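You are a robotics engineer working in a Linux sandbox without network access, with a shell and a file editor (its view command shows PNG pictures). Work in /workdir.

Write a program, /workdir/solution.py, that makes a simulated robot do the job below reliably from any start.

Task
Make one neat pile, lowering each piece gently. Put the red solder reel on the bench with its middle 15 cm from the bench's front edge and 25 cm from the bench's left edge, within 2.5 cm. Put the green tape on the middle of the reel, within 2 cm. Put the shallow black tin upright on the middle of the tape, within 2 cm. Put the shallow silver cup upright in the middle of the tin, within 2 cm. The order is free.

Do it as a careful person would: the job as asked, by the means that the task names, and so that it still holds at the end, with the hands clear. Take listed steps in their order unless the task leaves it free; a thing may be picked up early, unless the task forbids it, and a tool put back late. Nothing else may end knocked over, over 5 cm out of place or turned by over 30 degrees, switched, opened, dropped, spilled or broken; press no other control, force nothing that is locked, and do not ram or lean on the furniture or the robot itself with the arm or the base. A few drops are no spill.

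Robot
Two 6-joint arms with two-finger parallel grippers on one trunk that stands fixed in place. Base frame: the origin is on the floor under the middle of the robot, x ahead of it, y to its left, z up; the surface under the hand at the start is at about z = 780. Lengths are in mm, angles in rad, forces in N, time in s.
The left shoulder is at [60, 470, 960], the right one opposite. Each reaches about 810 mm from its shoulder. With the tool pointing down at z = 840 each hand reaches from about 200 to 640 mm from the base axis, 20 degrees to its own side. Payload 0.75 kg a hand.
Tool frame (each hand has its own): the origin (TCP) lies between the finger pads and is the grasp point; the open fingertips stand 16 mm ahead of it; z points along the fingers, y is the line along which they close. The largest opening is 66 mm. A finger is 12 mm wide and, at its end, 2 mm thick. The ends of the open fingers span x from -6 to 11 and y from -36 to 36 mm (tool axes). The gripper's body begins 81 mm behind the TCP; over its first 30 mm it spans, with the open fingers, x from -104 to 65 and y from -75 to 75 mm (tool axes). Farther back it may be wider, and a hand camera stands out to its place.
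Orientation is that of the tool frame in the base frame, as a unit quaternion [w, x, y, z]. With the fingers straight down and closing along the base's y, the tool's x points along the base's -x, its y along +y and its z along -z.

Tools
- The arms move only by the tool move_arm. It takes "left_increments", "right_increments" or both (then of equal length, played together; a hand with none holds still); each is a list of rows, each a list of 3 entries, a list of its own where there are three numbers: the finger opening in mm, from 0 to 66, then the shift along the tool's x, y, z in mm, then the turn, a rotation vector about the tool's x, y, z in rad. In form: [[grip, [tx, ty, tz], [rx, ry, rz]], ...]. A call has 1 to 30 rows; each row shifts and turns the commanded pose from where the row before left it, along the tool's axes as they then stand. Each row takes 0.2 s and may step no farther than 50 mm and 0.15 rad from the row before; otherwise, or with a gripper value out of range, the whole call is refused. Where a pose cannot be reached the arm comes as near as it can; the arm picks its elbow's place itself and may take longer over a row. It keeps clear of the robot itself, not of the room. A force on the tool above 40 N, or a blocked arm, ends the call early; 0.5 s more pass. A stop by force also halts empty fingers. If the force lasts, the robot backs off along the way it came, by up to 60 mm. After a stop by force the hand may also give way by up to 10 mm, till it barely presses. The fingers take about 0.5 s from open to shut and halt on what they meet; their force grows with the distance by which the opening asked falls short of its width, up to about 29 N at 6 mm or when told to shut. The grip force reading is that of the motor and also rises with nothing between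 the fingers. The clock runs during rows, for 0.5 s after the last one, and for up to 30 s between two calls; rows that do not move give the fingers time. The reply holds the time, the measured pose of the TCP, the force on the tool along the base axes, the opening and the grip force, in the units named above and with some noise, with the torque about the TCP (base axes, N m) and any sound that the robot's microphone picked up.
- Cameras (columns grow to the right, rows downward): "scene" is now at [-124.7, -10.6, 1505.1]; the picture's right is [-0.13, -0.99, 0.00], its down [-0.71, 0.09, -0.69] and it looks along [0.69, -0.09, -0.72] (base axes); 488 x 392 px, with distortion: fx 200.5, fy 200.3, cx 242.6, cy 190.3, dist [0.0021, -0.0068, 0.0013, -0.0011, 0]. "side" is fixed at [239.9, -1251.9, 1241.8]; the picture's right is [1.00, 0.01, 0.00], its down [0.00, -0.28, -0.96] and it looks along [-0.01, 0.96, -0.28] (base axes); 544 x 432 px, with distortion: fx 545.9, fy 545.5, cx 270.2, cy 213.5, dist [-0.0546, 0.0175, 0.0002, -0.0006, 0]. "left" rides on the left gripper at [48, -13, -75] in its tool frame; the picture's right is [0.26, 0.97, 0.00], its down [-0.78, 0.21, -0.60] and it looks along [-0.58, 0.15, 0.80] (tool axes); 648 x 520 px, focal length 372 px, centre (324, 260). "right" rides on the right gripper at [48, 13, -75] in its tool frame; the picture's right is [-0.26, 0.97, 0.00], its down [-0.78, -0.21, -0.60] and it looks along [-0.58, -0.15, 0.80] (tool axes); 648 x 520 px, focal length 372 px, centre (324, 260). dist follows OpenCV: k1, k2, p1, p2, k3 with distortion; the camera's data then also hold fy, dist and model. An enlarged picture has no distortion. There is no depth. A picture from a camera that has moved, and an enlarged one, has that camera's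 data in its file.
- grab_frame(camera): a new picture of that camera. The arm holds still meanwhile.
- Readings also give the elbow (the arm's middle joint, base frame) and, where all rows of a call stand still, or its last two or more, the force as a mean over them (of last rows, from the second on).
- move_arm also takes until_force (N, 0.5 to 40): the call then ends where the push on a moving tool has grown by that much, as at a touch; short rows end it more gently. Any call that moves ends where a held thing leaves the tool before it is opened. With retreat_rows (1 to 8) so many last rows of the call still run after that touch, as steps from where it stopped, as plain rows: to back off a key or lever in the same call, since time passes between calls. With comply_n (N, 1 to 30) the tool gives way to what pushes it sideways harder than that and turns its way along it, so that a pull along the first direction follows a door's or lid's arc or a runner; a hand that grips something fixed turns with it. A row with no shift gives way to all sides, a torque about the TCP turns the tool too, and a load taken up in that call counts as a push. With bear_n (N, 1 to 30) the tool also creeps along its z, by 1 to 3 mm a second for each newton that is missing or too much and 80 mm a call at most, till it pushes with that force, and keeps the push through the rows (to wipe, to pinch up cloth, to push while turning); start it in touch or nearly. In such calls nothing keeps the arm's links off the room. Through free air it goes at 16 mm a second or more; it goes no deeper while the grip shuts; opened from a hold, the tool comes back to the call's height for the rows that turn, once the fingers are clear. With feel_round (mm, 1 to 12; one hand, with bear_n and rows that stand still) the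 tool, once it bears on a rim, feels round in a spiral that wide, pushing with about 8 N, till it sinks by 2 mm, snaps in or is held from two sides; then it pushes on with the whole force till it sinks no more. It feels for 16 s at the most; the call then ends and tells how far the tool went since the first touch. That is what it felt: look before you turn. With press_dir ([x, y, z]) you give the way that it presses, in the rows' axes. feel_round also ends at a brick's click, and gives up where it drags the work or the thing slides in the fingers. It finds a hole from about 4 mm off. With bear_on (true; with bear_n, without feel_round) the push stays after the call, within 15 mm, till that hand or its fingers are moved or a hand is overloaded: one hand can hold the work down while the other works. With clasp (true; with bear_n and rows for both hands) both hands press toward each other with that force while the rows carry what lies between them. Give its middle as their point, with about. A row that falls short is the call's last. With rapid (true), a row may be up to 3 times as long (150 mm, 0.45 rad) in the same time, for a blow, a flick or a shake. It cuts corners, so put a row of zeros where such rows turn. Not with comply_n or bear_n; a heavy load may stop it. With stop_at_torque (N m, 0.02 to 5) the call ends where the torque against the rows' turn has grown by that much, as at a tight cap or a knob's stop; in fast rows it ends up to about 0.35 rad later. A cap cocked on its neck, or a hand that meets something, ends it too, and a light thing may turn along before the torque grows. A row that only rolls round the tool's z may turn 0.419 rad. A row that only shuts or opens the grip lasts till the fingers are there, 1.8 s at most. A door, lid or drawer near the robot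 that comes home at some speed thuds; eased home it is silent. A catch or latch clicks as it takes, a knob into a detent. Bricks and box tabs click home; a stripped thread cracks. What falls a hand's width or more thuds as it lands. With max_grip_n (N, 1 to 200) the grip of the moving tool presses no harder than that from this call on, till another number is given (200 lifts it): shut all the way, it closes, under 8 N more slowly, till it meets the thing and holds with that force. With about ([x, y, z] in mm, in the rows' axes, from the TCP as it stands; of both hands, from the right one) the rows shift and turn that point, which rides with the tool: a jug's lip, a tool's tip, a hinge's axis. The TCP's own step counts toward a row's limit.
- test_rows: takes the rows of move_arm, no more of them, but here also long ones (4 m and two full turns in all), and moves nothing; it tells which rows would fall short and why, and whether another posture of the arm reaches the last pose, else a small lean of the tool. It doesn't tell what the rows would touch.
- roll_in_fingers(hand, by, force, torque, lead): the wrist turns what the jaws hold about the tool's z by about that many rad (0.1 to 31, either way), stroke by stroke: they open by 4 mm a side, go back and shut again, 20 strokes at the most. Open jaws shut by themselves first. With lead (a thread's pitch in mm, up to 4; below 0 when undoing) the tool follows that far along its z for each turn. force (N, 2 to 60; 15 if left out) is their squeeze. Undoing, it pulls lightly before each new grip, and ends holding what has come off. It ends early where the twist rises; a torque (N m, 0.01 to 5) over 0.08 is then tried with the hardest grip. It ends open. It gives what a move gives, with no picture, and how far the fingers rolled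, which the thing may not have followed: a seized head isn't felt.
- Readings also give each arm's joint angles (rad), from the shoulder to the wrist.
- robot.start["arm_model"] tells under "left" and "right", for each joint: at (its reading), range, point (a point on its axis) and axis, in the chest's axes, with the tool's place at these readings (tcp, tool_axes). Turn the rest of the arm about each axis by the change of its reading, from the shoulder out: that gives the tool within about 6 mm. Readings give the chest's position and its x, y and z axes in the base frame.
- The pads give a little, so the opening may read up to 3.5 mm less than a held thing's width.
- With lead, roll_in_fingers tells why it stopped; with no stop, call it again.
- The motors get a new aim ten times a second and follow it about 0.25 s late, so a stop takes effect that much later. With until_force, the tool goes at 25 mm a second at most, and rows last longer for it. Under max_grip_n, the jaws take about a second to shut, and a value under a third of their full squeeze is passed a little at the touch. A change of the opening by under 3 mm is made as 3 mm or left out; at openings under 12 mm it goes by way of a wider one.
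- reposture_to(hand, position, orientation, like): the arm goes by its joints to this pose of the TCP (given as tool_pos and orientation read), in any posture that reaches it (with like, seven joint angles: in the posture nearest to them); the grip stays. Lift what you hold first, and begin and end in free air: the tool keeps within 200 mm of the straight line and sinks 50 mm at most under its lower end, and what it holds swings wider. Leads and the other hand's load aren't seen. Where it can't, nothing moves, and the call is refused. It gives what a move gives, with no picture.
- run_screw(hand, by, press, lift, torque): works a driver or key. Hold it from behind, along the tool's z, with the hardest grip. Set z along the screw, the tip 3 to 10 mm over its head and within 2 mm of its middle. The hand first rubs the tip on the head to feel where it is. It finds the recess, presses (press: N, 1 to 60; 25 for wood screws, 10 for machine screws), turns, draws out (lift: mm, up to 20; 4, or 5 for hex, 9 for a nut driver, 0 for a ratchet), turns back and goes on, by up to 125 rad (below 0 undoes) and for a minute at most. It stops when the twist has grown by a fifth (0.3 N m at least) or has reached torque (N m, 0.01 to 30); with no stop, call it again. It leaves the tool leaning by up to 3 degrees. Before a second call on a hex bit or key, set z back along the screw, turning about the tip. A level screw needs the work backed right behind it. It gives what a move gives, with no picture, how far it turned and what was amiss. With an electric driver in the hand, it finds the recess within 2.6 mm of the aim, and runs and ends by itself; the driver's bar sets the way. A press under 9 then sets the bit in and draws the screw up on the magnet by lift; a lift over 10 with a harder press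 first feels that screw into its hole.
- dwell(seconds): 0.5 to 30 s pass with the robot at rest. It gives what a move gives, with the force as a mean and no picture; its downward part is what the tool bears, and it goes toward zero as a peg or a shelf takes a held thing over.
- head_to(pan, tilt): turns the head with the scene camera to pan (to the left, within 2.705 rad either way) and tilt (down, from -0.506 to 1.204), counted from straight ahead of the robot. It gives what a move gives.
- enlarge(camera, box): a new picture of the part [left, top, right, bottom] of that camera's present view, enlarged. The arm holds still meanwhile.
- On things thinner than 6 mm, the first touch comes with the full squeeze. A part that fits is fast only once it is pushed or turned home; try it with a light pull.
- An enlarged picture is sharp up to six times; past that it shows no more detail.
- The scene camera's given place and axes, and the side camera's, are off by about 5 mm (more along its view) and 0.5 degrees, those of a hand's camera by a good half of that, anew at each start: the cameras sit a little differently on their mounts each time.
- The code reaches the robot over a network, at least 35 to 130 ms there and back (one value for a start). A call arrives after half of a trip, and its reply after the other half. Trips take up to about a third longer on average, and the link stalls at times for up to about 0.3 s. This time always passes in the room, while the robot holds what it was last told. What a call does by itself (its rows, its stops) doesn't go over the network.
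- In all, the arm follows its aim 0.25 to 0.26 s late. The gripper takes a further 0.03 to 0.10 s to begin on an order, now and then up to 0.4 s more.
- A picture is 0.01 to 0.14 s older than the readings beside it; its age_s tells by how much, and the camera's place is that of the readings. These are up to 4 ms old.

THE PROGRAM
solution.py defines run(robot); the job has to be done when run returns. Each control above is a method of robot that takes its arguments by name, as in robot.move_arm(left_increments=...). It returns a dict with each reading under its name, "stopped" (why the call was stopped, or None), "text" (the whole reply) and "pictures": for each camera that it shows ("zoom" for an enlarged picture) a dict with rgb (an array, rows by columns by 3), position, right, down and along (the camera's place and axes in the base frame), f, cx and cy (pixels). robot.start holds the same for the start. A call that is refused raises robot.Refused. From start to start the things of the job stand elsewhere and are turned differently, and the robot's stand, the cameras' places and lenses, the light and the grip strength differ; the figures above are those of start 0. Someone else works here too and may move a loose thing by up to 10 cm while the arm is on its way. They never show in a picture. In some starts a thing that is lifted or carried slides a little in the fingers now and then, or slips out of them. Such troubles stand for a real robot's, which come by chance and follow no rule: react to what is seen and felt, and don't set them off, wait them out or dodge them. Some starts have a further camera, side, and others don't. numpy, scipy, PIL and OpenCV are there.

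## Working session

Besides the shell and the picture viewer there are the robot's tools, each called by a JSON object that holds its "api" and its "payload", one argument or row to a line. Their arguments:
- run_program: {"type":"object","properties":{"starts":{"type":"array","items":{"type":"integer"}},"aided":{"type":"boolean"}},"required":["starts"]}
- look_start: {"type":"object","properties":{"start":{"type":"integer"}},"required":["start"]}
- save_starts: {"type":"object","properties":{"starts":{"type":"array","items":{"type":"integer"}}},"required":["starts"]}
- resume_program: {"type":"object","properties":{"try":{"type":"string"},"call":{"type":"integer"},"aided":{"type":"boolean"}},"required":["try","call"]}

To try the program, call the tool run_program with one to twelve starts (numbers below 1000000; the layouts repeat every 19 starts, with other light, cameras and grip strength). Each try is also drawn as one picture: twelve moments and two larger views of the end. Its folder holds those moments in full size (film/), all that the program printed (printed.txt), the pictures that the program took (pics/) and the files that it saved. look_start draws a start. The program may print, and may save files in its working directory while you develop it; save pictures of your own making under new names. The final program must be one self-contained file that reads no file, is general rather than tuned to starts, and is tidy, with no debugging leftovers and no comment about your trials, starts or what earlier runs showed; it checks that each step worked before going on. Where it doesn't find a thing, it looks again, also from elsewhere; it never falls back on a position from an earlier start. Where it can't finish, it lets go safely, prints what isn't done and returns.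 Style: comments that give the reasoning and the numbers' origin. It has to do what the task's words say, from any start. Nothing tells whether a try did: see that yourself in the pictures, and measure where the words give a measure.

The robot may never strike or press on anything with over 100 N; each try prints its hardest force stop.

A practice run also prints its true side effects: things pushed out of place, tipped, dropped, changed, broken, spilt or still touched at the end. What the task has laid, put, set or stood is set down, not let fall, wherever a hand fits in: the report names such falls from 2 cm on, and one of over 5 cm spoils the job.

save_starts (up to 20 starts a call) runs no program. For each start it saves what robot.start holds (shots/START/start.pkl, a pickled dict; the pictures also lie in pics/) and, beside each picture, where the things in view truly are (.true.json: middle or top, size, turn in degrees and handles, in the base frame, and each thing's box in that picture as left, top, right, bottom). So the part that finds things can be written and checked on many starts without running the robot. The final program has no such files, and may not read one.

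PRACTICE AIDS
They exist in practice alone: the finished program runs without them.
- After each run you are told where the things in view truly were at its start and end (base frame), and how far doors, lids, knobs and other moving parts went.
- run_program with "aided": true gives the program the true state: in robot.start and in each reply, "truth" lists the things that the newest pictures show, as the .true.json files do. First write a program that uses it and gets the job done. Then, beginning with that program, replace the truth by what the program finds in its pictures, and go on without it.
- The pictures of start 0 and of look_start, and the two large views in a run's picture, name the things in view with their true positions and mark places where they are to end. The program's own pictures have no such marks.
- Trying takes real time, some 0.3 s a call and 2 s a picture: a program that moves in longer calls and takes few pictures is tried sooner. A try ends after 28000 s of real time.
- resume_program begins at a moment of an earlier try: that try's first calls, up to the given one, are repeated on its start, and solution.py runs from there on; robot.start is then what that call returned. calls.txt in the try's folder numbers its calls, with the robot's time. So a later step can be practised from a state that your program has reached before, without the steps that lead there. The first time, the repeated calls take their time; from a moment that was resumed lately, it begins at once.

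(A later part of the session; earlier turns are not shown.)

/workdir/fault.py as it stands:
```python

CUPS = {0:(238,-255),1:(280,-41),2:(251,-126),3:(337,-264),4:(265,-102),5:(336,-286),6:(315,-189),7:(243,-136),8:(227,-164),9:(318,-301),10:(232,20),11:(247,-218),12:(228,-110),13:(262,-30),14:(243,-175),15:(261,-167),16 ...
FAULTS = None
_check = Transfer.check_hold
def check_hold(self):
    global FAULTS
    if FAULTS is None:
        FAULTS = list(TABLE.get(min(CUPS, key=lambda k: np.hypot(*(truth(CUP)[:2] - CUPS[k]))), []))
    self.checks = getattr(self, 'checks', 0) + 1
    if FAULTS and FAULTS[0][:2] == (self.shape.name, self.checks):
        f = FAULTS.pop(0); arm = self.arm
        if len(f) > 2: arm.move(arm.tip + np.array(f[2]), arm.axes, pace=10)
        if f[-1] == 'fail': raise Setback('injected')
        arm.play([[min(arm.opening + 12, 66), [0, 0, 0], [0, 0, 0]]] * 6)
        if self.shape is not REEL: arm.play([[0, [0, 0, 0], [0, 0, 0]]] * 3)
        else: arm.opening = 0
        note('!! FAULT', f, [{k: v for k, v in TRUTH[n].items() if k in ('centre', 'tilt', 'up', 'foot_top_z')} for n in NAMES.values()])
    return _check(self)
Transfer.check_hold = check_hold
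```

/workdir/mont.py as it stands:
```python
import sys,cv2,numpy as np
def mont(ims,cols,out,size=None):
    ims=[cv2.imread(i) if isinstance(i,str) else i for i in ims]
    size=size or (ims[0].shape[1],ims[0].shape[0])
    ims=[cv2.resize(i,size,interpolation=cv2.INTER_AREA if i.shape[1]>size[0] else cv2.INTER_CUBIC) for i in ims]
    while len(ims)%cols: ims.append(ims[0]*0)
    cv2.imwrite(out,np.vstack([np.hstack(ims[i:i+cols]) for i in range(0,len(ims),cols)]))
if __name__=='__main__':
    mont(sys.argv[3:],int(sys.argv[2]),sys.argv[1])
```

View /workdir/runs/016_start107/film.png

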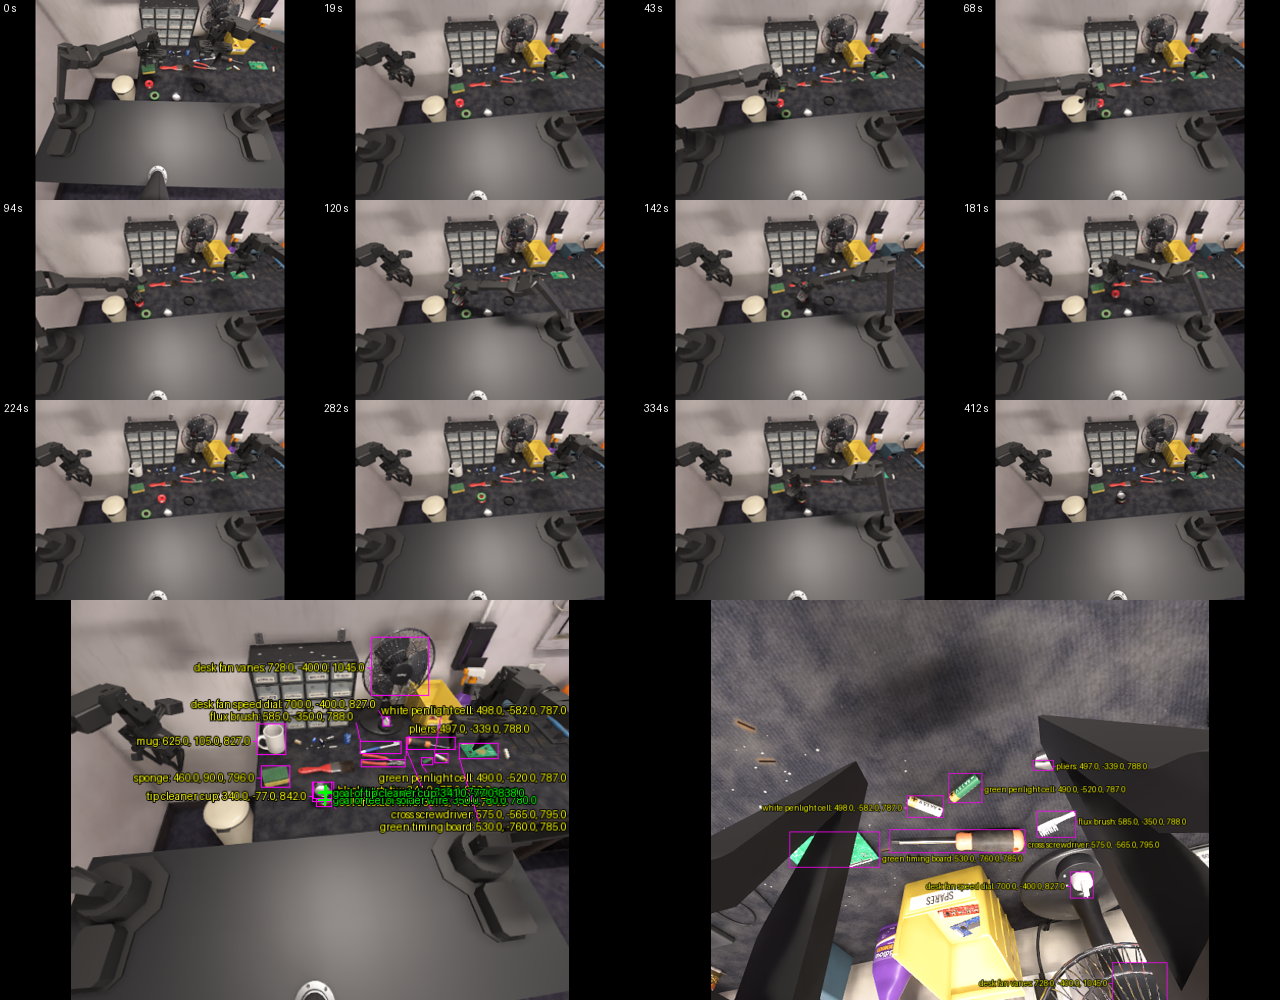

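```bash
cd /workdir && python3 - <<'EOF'
import cv2,glob
from mont import mont
fs=[f for n in (44,46,48,55,67,69) for f in glob.glob(f'runs/016_start107/pics/{n:03d}_*.png')];print(fs)
mont([cv2.resize(cv2.imread(f),(520,417)) for f in fs],3,'/workdir/pics/a.png')
EOF
ls runs/016_start107/film
```

```text
['runs/016_start107/pics/048_zoom.png', 'runs/016_start107/pics/069_zoom.png']
00_0s.png
01_19s.png
02_43s.png
03_68s.png
04_94s.png
05_120s.png
06_142s.png
07_181s.png
08_224s.png
09_282s.png
10_334s.png
11_412s.png
```

View /workdir/pics/a.png

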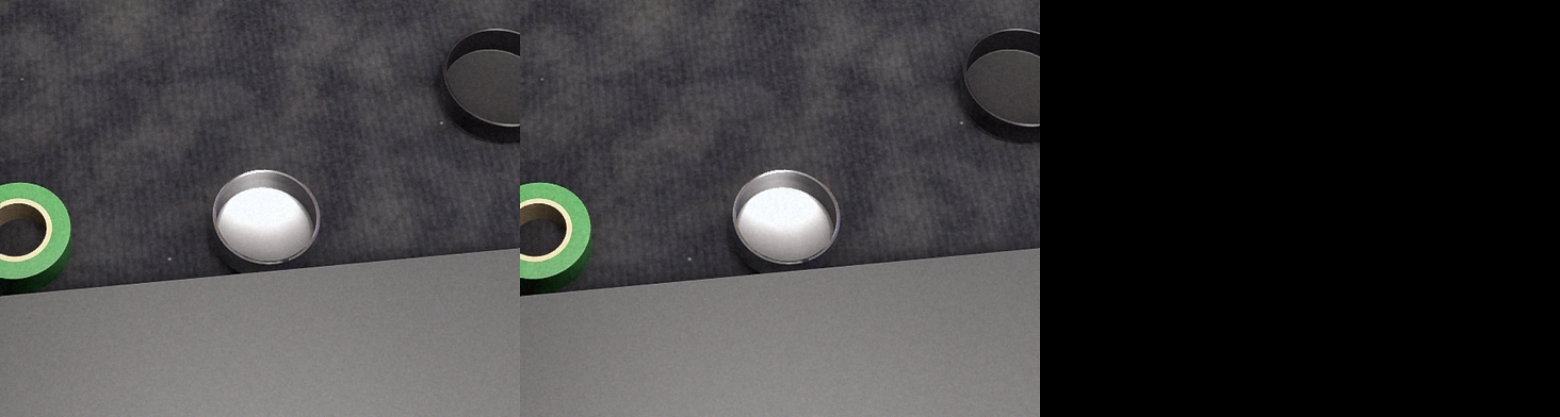

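```bash
cd /workdir && python3 - <<'EOF'
import cv2,glob
from mont import mont
fs=[f for f in sorted(glob.glob('runs/016_start107/pics/*.png')) if 'zoom' not in f and 40<int(f.split('/')[-1][:3])<62];print(fs)
mont([cv2.resize(cv2.imread(f),(520,417)) for f in fs[:6]],3,'/workdir/pics/a.png')
EOF
```

```text
['runs/016_start107/pics/045_left.png', 'runs/016_start107/pics/056_left.png', 'runs/016_start107/pics/058_left.png', 'runs/016_start107/pics/060_left.png']
```

View /workdir/pics/a.png

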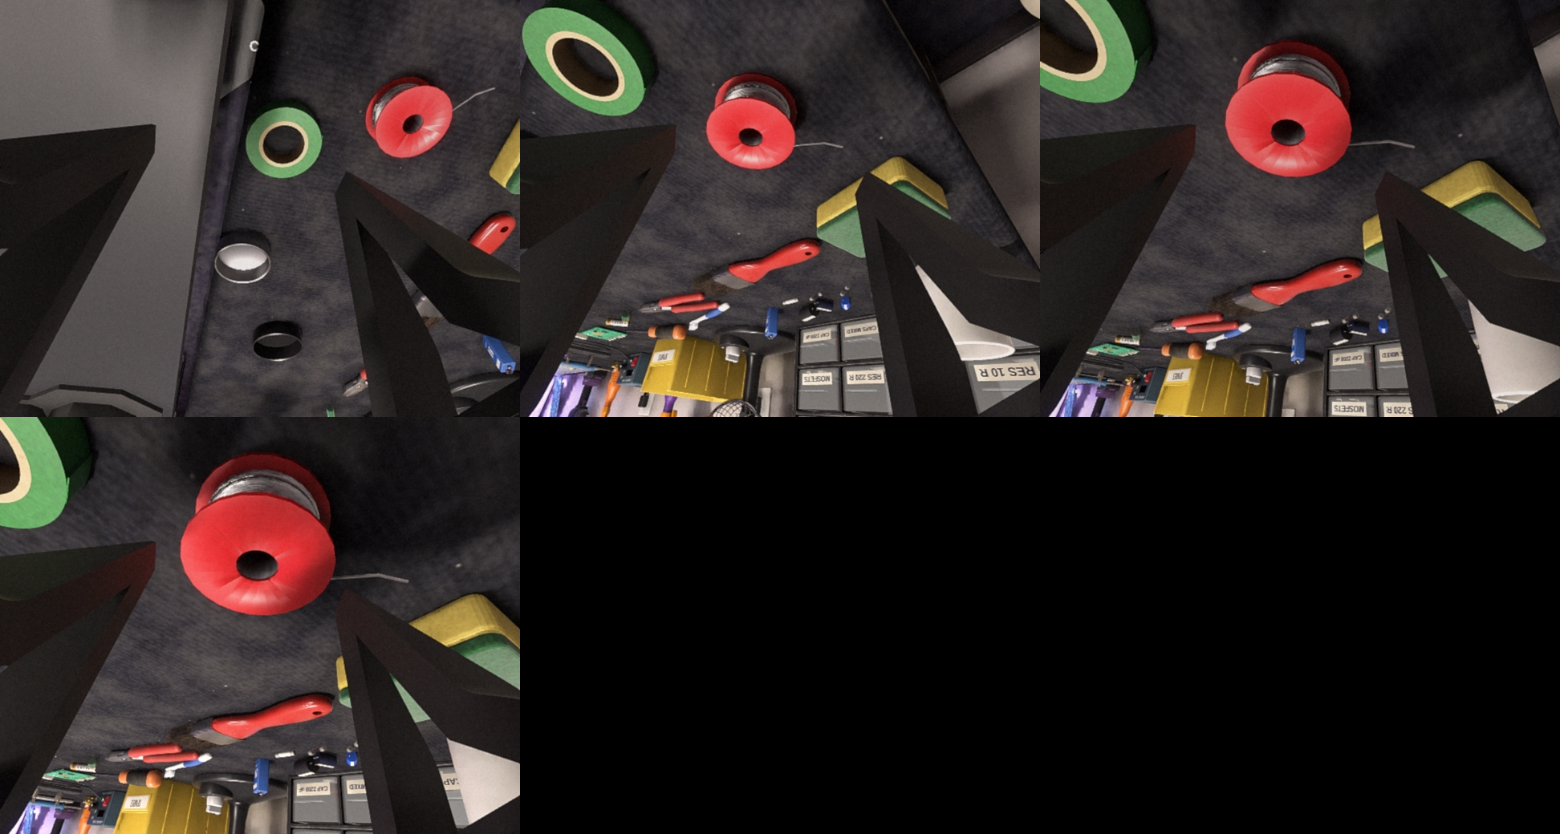

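```bash
cd /workdir && cat > solution.py <<'EOF'
import numpy as np
def run(robot):
    np.set_printoptions(suppress=True,precision=1)
    z0=None
    for i in range(14):
        r=robot.move_arm(left_increments=[[66,[0,0,3 if i else 0],[0,0,0]],[66,[0,0,0],[0,0,0]],[66,[0,0,0],[0,0,0]]])
        print(i,r['left_tool_pos'],r['left_contact_force'],r['left_torque'],r['stopped'])
        if i in (5,9,13):
            p=robot.grab_frame(camera='left');print([(t['centre'],t['tilt']) for t in p.get('truth',[]) if 'reel' in t['name']])
    print(r['left_joint angles'])
EOF
```

```text
(no output)
```

{"api": "resume_program", "payload": {
  "try": "016_start107",
  "call": 48,
  "aided": true
}}

```text
start 107: the program ran to its end; ended at 102 s after 17 calls; force stops 0; side effects: solder reel tipped; solder reel is still touched; picture: runs/017_start107/film.png
truly, at the start (base frame, mm): reel of solder wire middle [335.0, 82.0, 794.0], turned -5.0 degrees; bench front strip top [315.0, -600.0, 780.0], turned -90.0 degrees; insulating tape middle [235.0, 34.0, 789.0], turned 116.0 degrees; black parts tin middle [310.0, -270.0, 791.0], turned 24.0 degrees; tip cleaner cup middle [228.0, -110.0, 791.0], turned 76.0 degrees; sponge middle [460.0, 90.0, 796.0]; dusting brush middle [487.0, -110.0, 788.0], turned -89.0 degrees; pliers middle [497.0, -339.0, 788.0], turned -106.0 degrees; mug middle [625.0, 105.0, 827.0], turned 110.0 degrees; blown glass fuse middle [620.0, -50.0, 783.0], turned -50.0 degrees; bulged brown capacitor middle [648.0, -6.0, 789.0], turned -130.0 degrees; flux brush middle [585.0, -350.0, 788.0], turned -77.0 degrees; dark blue capacitor middle [642.0, -105.0, 788.0], turned 25.0 degrees; small blue capacitor middle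 [657.0, -74.0, 786.0], turned -30.0 degrees; ceramic fuse middle [612.0, -150.0, 783.0], turned -90.0 degrees; block battery middle [635.0, -215.0, 804.0], turned -55.0 degrees
truly, at the end (base frame, mm): reel of solder wire middle [347.0, 73.0, 802.0], turned -15.0 degrees; bench front strip top [315.0, -600.0, 780.0], turned -90.0 degrees; insulating tape middle [235.0, 34.0, 789.0], turned 116.0 degrees; black parts tin middle [310.0, -270.0, 791.0], turned 24.0 degrees; tip cleaner cup middle [228.0, -110.0, 791.0], turned 76.0 degrees; sponge middle [460.0, 90.0, 796.0]; dusting brush middle [487.0, -110.0, 788.0], turned -89.0 degrees; green penlight cell middle [490.0, -520.0, 787.0], turned -66.0 degrees; mug middle [625.0, 105.0, 827.0], turned 110.0 degrees; blown glass fuse middle [620.0, -50.0, 783.0], turned -50.0 degrees; white penlight cell middle [498.0, -582.0, 787.0], turned -138.0 degrees; bulged brown capacitor middle [648.0, -6.0, 789.0], turned -130.0 degrees; pliers middle [497.0, -339.0, 788.0], turned -106.0 degrees; glass fuse middle [616.0, -100.0, 783.0], turned -70.0 degrees; cross screwdriver middle [575.0, -565.0, 795.0], turned -107.0 degrees; ceramic fuse middle [612.0, -150.0, 783.0], turned -90.0 degrees
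truly, parts that move: desk fan vanes turns from 0 (shut) to 180 (open) degrees: 0 at the start, 0 to 0 on the way, 0 at the end; desk fan speed dial turns from 0 (shut) to 120 (open) degrees: 0 at the start, 0 to 0 on the way, 0 at the end
0 [320.6, 72.7, 839.3] [-5.5, 10.6, 3.4] [0.28, 0.27, 0.03] None
1 [320.7, 71.3, 836.1] [-6.7, 12.3, 3.4] [0.27, 0.25, 0.01] None
2 [321.5, 70.6, 833.1] [-6.5, 11.5, 4.3] [0.3, 0.24, -0.02] None
3 [321.6, 70.0, 830.4] [-7.3, 10.7, 4.1] [0.29, 0.24, -0.01] None
4 [322.3, 69.0, 827.7] [-7.7, 10.5, 4.2] [0.34, 0.24, -0.03] None
5 [323.1, 67.5, 826.5] [-7.7, 12.5, 6.5] [0.43, 0.18, 0.03] None
[([336.0, 82.0, 794.0], 0)]
6 [324.0, 66.2, 826.6] [-8.0, 13.6, 11.0] [0.56, 0.08, 0.11] None
7 [325.5, 64.9, 826.3] [-8.2, 14.6, 14.2] [0.65, 0.1, 0.2] None
8 [328.0, 63.0, 826.2] [-7.7, 12.8, 13.4] [0.66, 0.06, 0.21] None
9 [331.7, 61.6, 825.4] [-5.2, 13.8, 14.6] [0.69, -0.04, 0.16] None
[([342.0, 77.0, 798.0], 15)]
10 [334.4, 61.9, 822.9] [-2.7, 11.0, 14.0] [0.68, -0.02, 0.0] None
11 [335.4, 60.5, 820.7] [-2.8, 10.3, 15.3] [0.77, -0.17, -0.05] None
12 [337.0, 58.4, 820.3] [-3.5, 12.5, 17.5] [0.7, -0.24, 0.02] None
13 [337.5, 57.8, 820.5] [-6.4, 14.4, 20.2] [0.86, -0.23, 0.04] None
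[([347.0, 73.0, 802.0], 40)]
[0.965, 0.482, 0.0, 1.789, 0.075, 0.483, -0.056]
```

```bash
cd /workdir && cp final_v1.py solution.py && wc -l solution.py && ls && cat build.py && cat meas.py
```

```text
1209 solution.py
G.pkl
an1.py
an2.py
an3.py
an4.py
an5.py
an6.py
build.py
c1.py
chk.py
dev.py
e2.py
e3.py
e4.py
e5.py
e6.py
e7.py
edges.pkl
edges.py
ev.py
fault.py
final_v1.py
fits.pkl
kin.py
lib0.py
meas.py
mkprobe.py
mont.py
obs.pkl
p1.py
p2.py
pics
runs
shots
slides.py
solution.py
src
start0
t1.py
t2.py
t3.py
t4.py
t5.py
t6.py
t7.py
t8.py
tab.py
v0.py
import sys,glob
s=''.join(open(f).read() for f in sorted(glob.glob('src/*.py')))
if 'final' in sys.argv: s=''.join(l for l in s.splitlines(True) if '#DEV' not in l)
else: s+=open('dev.py').read()
if 'fault' in sys.argv: s+='TABLE = '+sys.argv[-1]+'\n'+open('fault.py').read()
open('solution.py','w').write(s);compile(s,'solution.py','exec');print(len(s.splitlines()),'lines')
import numpy as np,sys
for l in sys.stdin:
    s,sx,sy,rx,ry,yaw,*v=map(float,l.split());P=np.reshape(v,(3,2));g=np.array([sx+35,sy+520]);m=np.array([rx,ry]);y=np.radians(yaw)
    ax=m-np.array([[np.cos(y),-np.sin(y)],[np.sin(y),np.cos(y)]])@[10.3,7.3];n=np.linalg.norm
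    print(int(s),f'reel {n(ax-g):.0f} (box {n(m-g):.0f})  tape {n(P[0]-ax):.0f} (box {n(P[0]-m):.0f})  tin {n(P[1]-P[0]):.0f}  cup {n(P[2]-P[1]):.0f}')
```

```bash
cd /workdir && sed -n 1,420p solution.py
```

```text
"""Piles the solder reel, the tape, the tin and the cup at the asked place on the bench.

Before every move the head camera finds all four pieces, and the next move follows from what
it sees. So each step is checked, and a piece that slipped or was moved is simply taken again.

The arms' readings are off by up to a centimetre and some degrees, so every grasp and every
setting down is steered by the hand's own camera. All pieces are round and of known size:
fitting their circles to the edges of one picture gives their place and their tilt.

Lengths are in mm and angles in rad.
"""
import contextlib
import copy
import itertools
from typing import NamedTuple

import cv2
import numpy as np
from scipy.ndimage import maximum_filter, minimum_filter, uniform_filter1d
from scipy.spatial import cKDTree
from scipy.spatial.transform import Rotation

BENCH_Z = 780.0
FROM_FRONT, FROM_LEFT = 150.0, 250.0  # the place that the task gives for the reel
AHEAD, LEFT, UP = np.eye(3)


class Shape(NamedTuple):
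    """A round piece. Circles are (radius, height over its top), measured in close pictures."""
    name: str
    colour: str
    height: float
    outer: float
    inner: float
    edges: tuple  # circles that show as edges
    skin: tuple   # circles on which its colour shows


REEL = Shape("reel", "red", 28, 27.8, 7.5,
             ((27.8, 0), (7.5, 0), (27.8, -26.5)), ((18, 0), (26.5, -26)))
TAPE = Shape("tape", "green", 19, 30.9, 17,
             ((30.9, 0), (20.3, 0), (17, 0), (17, -18.9), (30.9, -19)), ((25.5, 0), (30.9, -14)))
TIN = Shape("tin", "black", 22, 36.9, 34.9,
            ((36.9, 0), (34.9, 0), (33.85, -18.9), (36.9, -21)), ((34.5, -9), (36.9, -10)))
CUP = Shape("cup", "silver", 22, 30.9, 28.75,
            ((30.9, -0.2), (28.75, 0), (28.75, -18.4), (30.9, -21.3)),
            ((12, -18.4), (22, -18.4), (28.75, -9)))
PILE = (REEL, TAPE, TIN, CUP)  # from the bottom up
TIN_FLOOR = 3.5  # thickness of the tin's floor


class Spot(NamedTuple):
    """Where a piece is: the middle of its top, its axis, and how well a picture bears it out."""
    shape: Shape
    top: np.ndarray
    axis: np.ndarray = UP
    fit: float = 0.0

    @property
    def foot(self):
        return self.top - self.shape.height * self.axis

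    @property
    def leans(self):
        """Level pieces read up to 4 degrees of tilt; one that leans on another has 15 or more."""
        return self.axis[2] < np.cos(np.radians(9))

    def shifted(self, by):
        return self._replace(top=self.top + by)

    def points(self, circles):
        """Points round the given circles of the piece: circles by points by 3."""
        axes = swing(UP, self.axis)
        return np.array([self.top + (r * RING + h * UP) @ axes.T for r, h in circles])


class Setback(Exception):
    """A step did not work. The job goes on from a new look at the bench."""


# ---------------------------------------------------------------- geometry

ANGLES = np.linspace(0, 2 * np.pi, 120, endpoint=False)
RING = np.column_stack([np.cos(ANGLES), np.sin(ANGLES), 0 * ANGLES])


def unit(v):
    return v / (np.linalg.norm(v, axis=-1, keepdims=True) + 1e-12)


def turn(rotvec):
    return Rotation.from_rotvec(rotvec).as_matrix()


def rotvec(matrix):
    return Rotation.from_matrix(matrix).as_rotvec()


def swing(a, b):
    """The smallest turn that takes direction a to direction b."""
    across = np.cross(a, b)
    return turn(unit(across) * np.arctan2(np.linalg.norm(across), a @ b))


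def apart(a, b):
    """Distance as seen from above."""
    return np.linalg.norm((a - b)[..., :2], axis=-1)


def resting(shape, point, level=BENCH_Z):
    """A piece that stands at a point's x and y with its foot at this level."""
    return Spot(shape, np.array([point[0], point[1], level + shape.height]))


def seat(support, shape):
    """The level at which a support bears a piece: its top, or its floor if the piece fits in."""
    if support.shape is TIN and shape.outer < TIN.inner:
        return support.foot[2] + TIN_FLOOR
    return support.top[2]


# ---------------------------------------------------------------- pictures

def sample(image, pixels):
    """The image's values at an array of pixel positions; zero outside the image."""
    flat = pixels.reshape(-1, 2).astype(np.float32)
    # remap takes at most 32767 rows and columns, so the list is folded.
    folded = np.concatenate([flat, np.zeros((-len(flat) % 1000, 2), np.float32)])
    values = cv2.remap(image, folded.reshape(-1, 1000, 2), None, cv2.INTER_LINEAR)
    return values.reshape(len(folded), -1)[:len(flat)].reshape(pixels.shape[:-1] + image.shape[2:])


def gradients(rgb, blur):
    """Slopes along x and y as a share of the local brightness, so that shade does not matter."""
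    smooth = cv2.GaussianBlur(rgb, (0, 0), blur)
    level = cv2.GaussianBlur(smooth.mean(axis=2), (0, 0), 6)[..., None] + 15
    return cv2.Sobel(smooth, -1, 1, 0) / (8 * level), cv2.Sobel(smooth, -1, 0, 1) / (8 * level)


GRAIN = 0.02  # slopes up to this come from the mat's weave and the camera's grain


def edge_field(rgb, blur):
    """Each edge's direction as a doubled angle, so that light-to-dark and dark-to-light agree."""
    gx, gy = gradients(rgb, blur)
    strength = (gx ** 2 + gy ** 2).mean(axis=2, keepdims=True) + GRAIN ** 2
    return np.dstack([(gx ** 2 - gy ** 2).mean(axis=2), (2 * gx * gy).mean(axis=2)]) / strength


class View:
    """A picture without distortion, and the pose of its camera."""

    def __init__(self, picture):
        self.rgb = np.asarray(picture["rgb"], np.float32)
        self.position = np.array(picture["position"], float)
        self.axes = turn(rotvec(np.column_stack([picture[k] for k in ("right", "down", "along")])))
        self.f = picture["f"]
        self.centre = np.array([picture["cx"], picture["cy"]]) - 0.5
        self.gx, self.gy = gradients(self.rgb, 0.7)
        self.free = np.zeros(self.rgb.shape[:2], np.float32)  # 1 where nothing is in the way
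        self.free[3:-3, 3:-3] = 1

    def project(self, points):
        local = (points - self.position) @ self.axes
        return self.centre + self.f * local[..., :2] / np.maximum(local[..., 2:], 1)

    def scale(self, point):
        """Pixels per mm at a point."""
        return self.f / max((point - self.position) @ self.axes[:, 2], 1)

    def turn_about(self, point, rotation):
        self.position = point + rotation @ (self.position - point)
        self.axes = rotation @ self.axes

    def hide(self, points):
        """Leaves the outline of these points, and 3 pixels round it, out of later fits."""
        hull = cv2.convexHull(self.project(points).reshape(-1, 2).round().astype(np.int32))
        cv2.fillConvexPoly(self.free, hull, 0)
        cv2.polylines(self.free, [hull], True, 0, 6)

    def without(self, spots, margin=0.0):
        """This view with these pieces left out of later fits."""
        view = copy.copy(self)
        view.free = self.free.copy()
        for spot in spots:
            radius = spot.shape.outer + margin
            view.hide(spot.points([(radius, 0), (radius, -spot.shape.height)]))
        return view

    def shows(self, points):
        return sample(self.free, self.project(points)) > 0.99

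    def unshaded(self, spot, circles):
        """Which points of these circles the piece itself leaves in sight."""
        eye = (self.position - spot.top) @ swing(UP, spot.axis)
        rows = []
        for r, h in circles:
            ray = eye - (r * RING + h * UP)
            at_top = apart(r * RING, ray * h / ray[:, 2:])  # where the ray passes the top
            if h > -1:
                rows.append(np.ones(len(RING), bool))
            elif r <= spot.shape.inner:
                rows.append(at_top < spot.shape.inner - 0.7)
            else:
                rows.append((at_top > spot.shape.outer + 0.7) & ((ray * RING).sum(axis=1) > 0))
        return np.array(rows)

    def in_sight(self, spot, circles):
        return self.unshaded(spot, circles) & self.shows(spot.points(circles))


def normals(pixels):
    along = unit(np.roll(pixels, -1, axis=1) - np.roll(pixels, 1, axis=1))
    return np.stack([along[..., 1], -along[..., 0]], axis=-1)


def edge_peaks(view, pixels, span):
    """Looks across projected circles: the offsets tried, and how surely an edge lies at each."""
    across = normals(pixels)[:, :, None]
    offsets = np.arange(-span, span + 0.1, 0.5)
    probes = pixels[:, :, None] + across * offsets[:, None]
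    gx, gy = sample(view.gx, probes), sample(view.gy, probes)
    right = uniform_filter1d(gx * across[..., :1] + gy * across[..., 1:], 3, axis=1, mode="wrap")
    right = (right ** 2).mean(axis=-1)
    wrong = ((gx * across[..., 1:] - gy * across[..., :1]) ** 2).mean(axis=-1)
    peak = right >= maximum_filter(right, (1, 1, 3))
    sure = right / (right + 4 * wrong + GRAIN ** 2) * peak * (sample(view.free, probes) > 0.99)
    return offsets, sure.reshape(-1, len(offsets))


def refine(view, spot, loose_z, loose_tilt):
    """Pulls a piece's circles onto the edges near them, through ever narrower windows.

    loose_z and loose_tilt tell how far its height and its axis are in doubt. The fit that
    comes back is the share of its visible circles that lies on edges.
    """
    circles, axes = spot.shape.edges, swing(UP, spot.axis)
    prior = np.diag(np.array([20, 20, loose_z, loose_tilt, loose_tilt], float) ** -2)

    def posed(x):
        return Spot(spot.shape, spot.top + x[:3], axes @ unit(np.array([x[3], x[4], 1])))

    x = np.zeros(5)
    for window in (1.6, 1.1, 0.8, 0.55, 0.4, 0.3):  # mm; the thin walls are 2 mm wide
        window = max(window * view.scale(spot.top), 0.8)
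        pixels = view.project(posed(x).points(circles))
        seen = view.in_sight(posed(x), circles).ravel()
        offsets, sure = edge_peaks(view, pixels, np.ceil(3 * window + 1))
        moved = np.array([view.project(posed(x + 1e-3 * e).points(circles)) for e in np.eye(5)])
        slopes = 1e3 * ((moved - pixels) * normals(pixels)).sum(axis=-1).reshape(5, -1).T
        step = np.zeros(5)
        for _ in range(8):
            pull = sure * np.exp(-0.5 * ((offsets - (slopes @ step)[:, None]) / window) ** 2)
            total = pull.sum(axis=1) + 1e-9
            # Three neighbours share one smoothed slope, so each counts a third.
            weight = seen * total / (total + 0.5) / (3 * window ** 2)
            step = np.linalg.solve(slopes.T @ (slopes * weight[:, None]) + prior,
                                   slopes.T @ (weight * (pull @ offsets) / total) - prior @ x)
        x += step
    return posed(x)._replace(fit=(pull.max(axis=1) * seen).sum() / max(seen.sum(), 35))


def search(view, poses, reach, keep=3):
    """The likeliest places of a piece on a grid within reach (in x, y) of any of these poses."""
    reach = np.broadcast_to(reach, 2)
    pitch = max(1.0, np.sqrt(reach.prod()) / 100)
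    field = edge_field(view.rgb, max(0.7, 0.5 * pitch * view.scale(poses[0].top)))
    field = np.dstack([field * view.free[..., None], view.free])
    xs, ys = (np.arange(-r, r + 0.1, pitch) for r in reach)
    shifts = np.stack(np.meshgrid(xs, ys, [0.0], indexing="ij"), axis=-1)[:, :, 0]
    found = []
    for pose in poses:
        points = pose.points(pose.shape.edges)
        chosen = view.unshaded(pose, pose.shape.edges) & (np.arange(len(RING)) % 3 == 0)
        sums = np.zeros(shifts.shape[:2] + (2,))
        for point, (nx, ny) in zip(points[chosen], normals(view.project(points))[chosen]):
            values = sample(field, view.project(point + shifts))
            sums += values @ np.array([[nx * nx - ny * ny, 0], [2 * nx * ny, 0], [0, 1]])
        score = sums[..., 0] / (sums[..., 1] + 15)  # the 15 holds back scraps of a circle
        peaks = np.argwhere(score >= maximum_filter(score, 5))
        peaks = sorted(map(tuple, peaks), key=lambda i: -score[i])[:4 * keep]
        found += [pose.shifted(shifts[i])._replace(fit=score[i]) for i in peaks]
    found.sort(key=lambda place: -place.fit)
    if reach.max() > 12:  # any nearer, no other thing can be taken for the piece
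        found = (place for place in found if has_colour(view, place))
    return list(itertools.islice(found, keep))


def has_colour(view, spot):
    """Whether enough of what shows of a piece at this spot has that piece's colour."""
    points = spot.points(spot.shape.skin)[view.in_sight(spot, spot.shape.skin)]
    if len(points) < 10:
        return False
    r, g, b = sample(view.rgb, view.project(points)).T + 5
    # Glare pales red and green to a lead of 20 %; a colour cast gives the mat up to 10 %.
    red, green = r > 1.17 * np.maximum(g, b), g > 1.12 * np.maximum(r, b)
    grey, mat = (r + g + b) / 3, np.median(view.rgb[view.free > 0][::16]) + 5
    # The tin mirrors its neighbours' colours, so only its darkness counts. Its floor has nearly
    # the cup's outline, but up to 0.96 of the mat's brightness, where the cup has 1.1 to 3.
    fits = {"red": red, "green": green, "black": grey < 1.15 * mat,
            "silver": ~red & ~green & (grey > 1.03 * mat)}
    return fits[spot.shape.colour].mean() > 0.4


GOOD_FIT = 0.44  # pieces score 0.5 to 0.95, chance patterns up to 0.35


def find(view, spot, reach, loose_z, loose_tilt):
    """The piece as the picture shows it near a spot, or None."""
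    sight = spot.top - view.position
    # Heights and tilts are tried in steps that move the rim by what refine can take up.
    steps = round(0.5 * loose_z * view.scale(spot.top) * spot.shape.outer / np.linalg.norm(sight))
    depths = np.arange(-steps, steps + 1) * 1.5 * loose_z / max(steps, 1)
    slopes = [(a, b) for a, b in itertools.product(np.arange(-5, 6) / 5, repeat=2)
              if np.hypot(a, b) <= 2 * loose_tilt]
    axes = swing(UP, spot.axis)
    poses = [Spot(spot.shape, spot.top + depth * unit(sight), axes @ unit(np.array([a, b, 1])))
             for depth in depths for a, b in slopes]
    places = [refine(view, place, loose_z, loose_tilt)
              for place in search(view, poses, reach, 3 if len(slopes) == 1 else 8)]
    places = [place for place in places
              if place.fit > GOOD_FIT and abs(place.top[2] - spot.top[2]) < 2.5 * loose_z + 1]

    def evidence(place):  # a scrap of one circle can fit well in a wrong place
        count = view.in_sight(place, place.shape.edges).sum()
        return place.fit * count / (count + 20)

    return max(places, key=evidence, default=None)


class Edge(NamedTuple):
    """A straight edge: how far it is from some point, the way to it, and how much of it shows."""
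    distance: float
    outward: np.ndarray
    fit: float


def straight_edges(view, origin, outward, reach, along):
    """The long straight edges met on going outward from a point on the bench's top, in turn.

    They are looked at from 80 mm before that point to 240 mm after it, in the direction along.
    """
    along = unit(along - (along @ outward) * outward)
    out, run = np.arange(reach), np.arange(-80, 240, 2)[:, None]
    leans = np.arange(-0.16, 0.161, 0.005)  # the bench's turn and the camera's error together
    fits = []
    for lean in leans:
        grid = origin + (out + lean * run)[..., None] * outward + run[..., None] * along
        # Blurring 30 mm along the line and 2.5 across it wipes out the mat's weave.
        slope, _ = gradients(cv2.blur(sample(view.rgb, view.project(grid)), (1, 15)), 2.5)
        strength = (slope ** 2).mean(axis=2)
        sure = strength / (strength + GRAIN ** 2) * (strength >= maximum_filter(strength, (1, 5)))
        seen = minimum_filter(view.shows(grid), (15, 9))
        hits = (maximum_filter(sure, (1, 3)) * seen).sum(axis=0)
        fits.append(hits / np.maximum(seen.sum(axis=0), 0.4 * len(run)))
    fits, edges = np.array(fits), []
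    while fits.max() > 0.46:  # the faint front edge has 0.54 or more, the mat's blotches 0.38
        i, j = np.unravel_index(fits.argmax(), fits.shape)
        # The bench's edges are rounded, and darken about 4 mm before they end.
        edges.append(Edge(out[j] / np.hypot(1, leans[i]) + 4, unit(outward - leans[i] * along),
                          fits[i, j]))
        # Lines that cross or touch this one have only borrowed from it.
        first, last = (out - out[j] + (leans[:, None] - leans[i]) * end for end in run[[0, -1]])
        fits[(first * last <= 0) | (np.minimum(abs(first), abs(last)) < 3)] = 0
    return sorted(edges, key=lambda edge: edge.distance)


def agreeing(edges):
    """The largest group of these edges that lie within 8 mm of one of them."""
    return max(([other for other in edges if abs(other.distance - edge.distance) < 8]
                for edge in edges), key=len, default=[])


# ---------------------------------------------------------------- arms

JOINTS = [0, 1, 3, 4, 5, 6]  # the readings also list a third joint, which is fixed
FULL_OPENING = 66.0
TIP = np.array([2.5, 0.0, 16.0])  # the middle of the fingertips in the tool frame
WRIST = np.array([-2.5, 0.0, -216.0])  # from the fingertips, by the arm model
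# A finger as measured in the hand pictures, with y counted outward from its pad: four edges
# that show well, and the corners of two convex parts that cover it.
FINGER_EDGES = np.array([[(7.7, 0, 16.2), (-2, -0.2, 15.7)], [(7.7, 0, 16.2), (15.5, 4.2, -24)],
                         [(-2, -0.2, 15.7), (-14, 3, -19)], [(7.7, 1.7, 16.2), (16, 18, -24)]])
FINGER_PARTS = (np.array([(8, -0.5, 17), (8, 2, 17), (-2.5, -0.5, 16.5), (-2.5, 2, 16.5),
                          (19.5, 5, -40), (20, 25, -40), (-22, 4, -40), (-28, 5, -60)]),
                np.array([(19.5, 5, -40), (20, 25, -40), (34, 5, -52), (34, 25, -52),
                          (-22, 4, -40), (-28, 5, -60), (20, 5, -66), (20, 30, -66)]))


def both_fingers(points, opening):
    return [(points + [0, opening / 2, 0]) * [1, side, 1] for side in (-1, 1)]


def hand_axes(heading, lean=0.0):
    """Fingers down, the camera looking toward heading and the fingertips leant that way."""
    return turn(heading * UP) @ np.diag([-1.0, 1.0, -1.0]) @ turn([0, -lean, 0])


class Arm:
    """An arm with its hand and camera.

    Places are in the arm's own frame: that of its readings, with the hand's true slant put
    in. It is up to 2 cm off the head camera's frame, by a shift that changes slowly with posture.
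    """

    def __init__(self, robot, side):
        self.robot, self.side = robot, side
        model, chest = robot.start["arm_model"][side], np.array(robot.start["chest position"])
        self.model = (np.array(model["at"])[JOINTS], unit(np.array(model["axis"])[JOINTS]),
                      np.array(model["point"])[JOINTS] + chest, np.array(model["tcp"]) + chest,
                      turn(rotvec(np.transpose(model["tool_axes"]))))
        self.shoulder = self.model[2][1]
        self.joints = self.model[0]
        self.read(robot.start)
        self.aim, self.grip = (self.tcp, self.read_axes), FULL_OPENING
        # Friction leaves each joint behind its aim by sag + drag * its way of moving.
        # These are typical values from the readings; every free move corrects them.
        self.sag = np.array([0, -5, 0, 0, -1, 0]) * 1e-3
        self.usual_drag = np.array([2.5, 17, 9, 2.5, 5, 4]) * 1e-3
        self.drag = self.usual_drag.copy()
```

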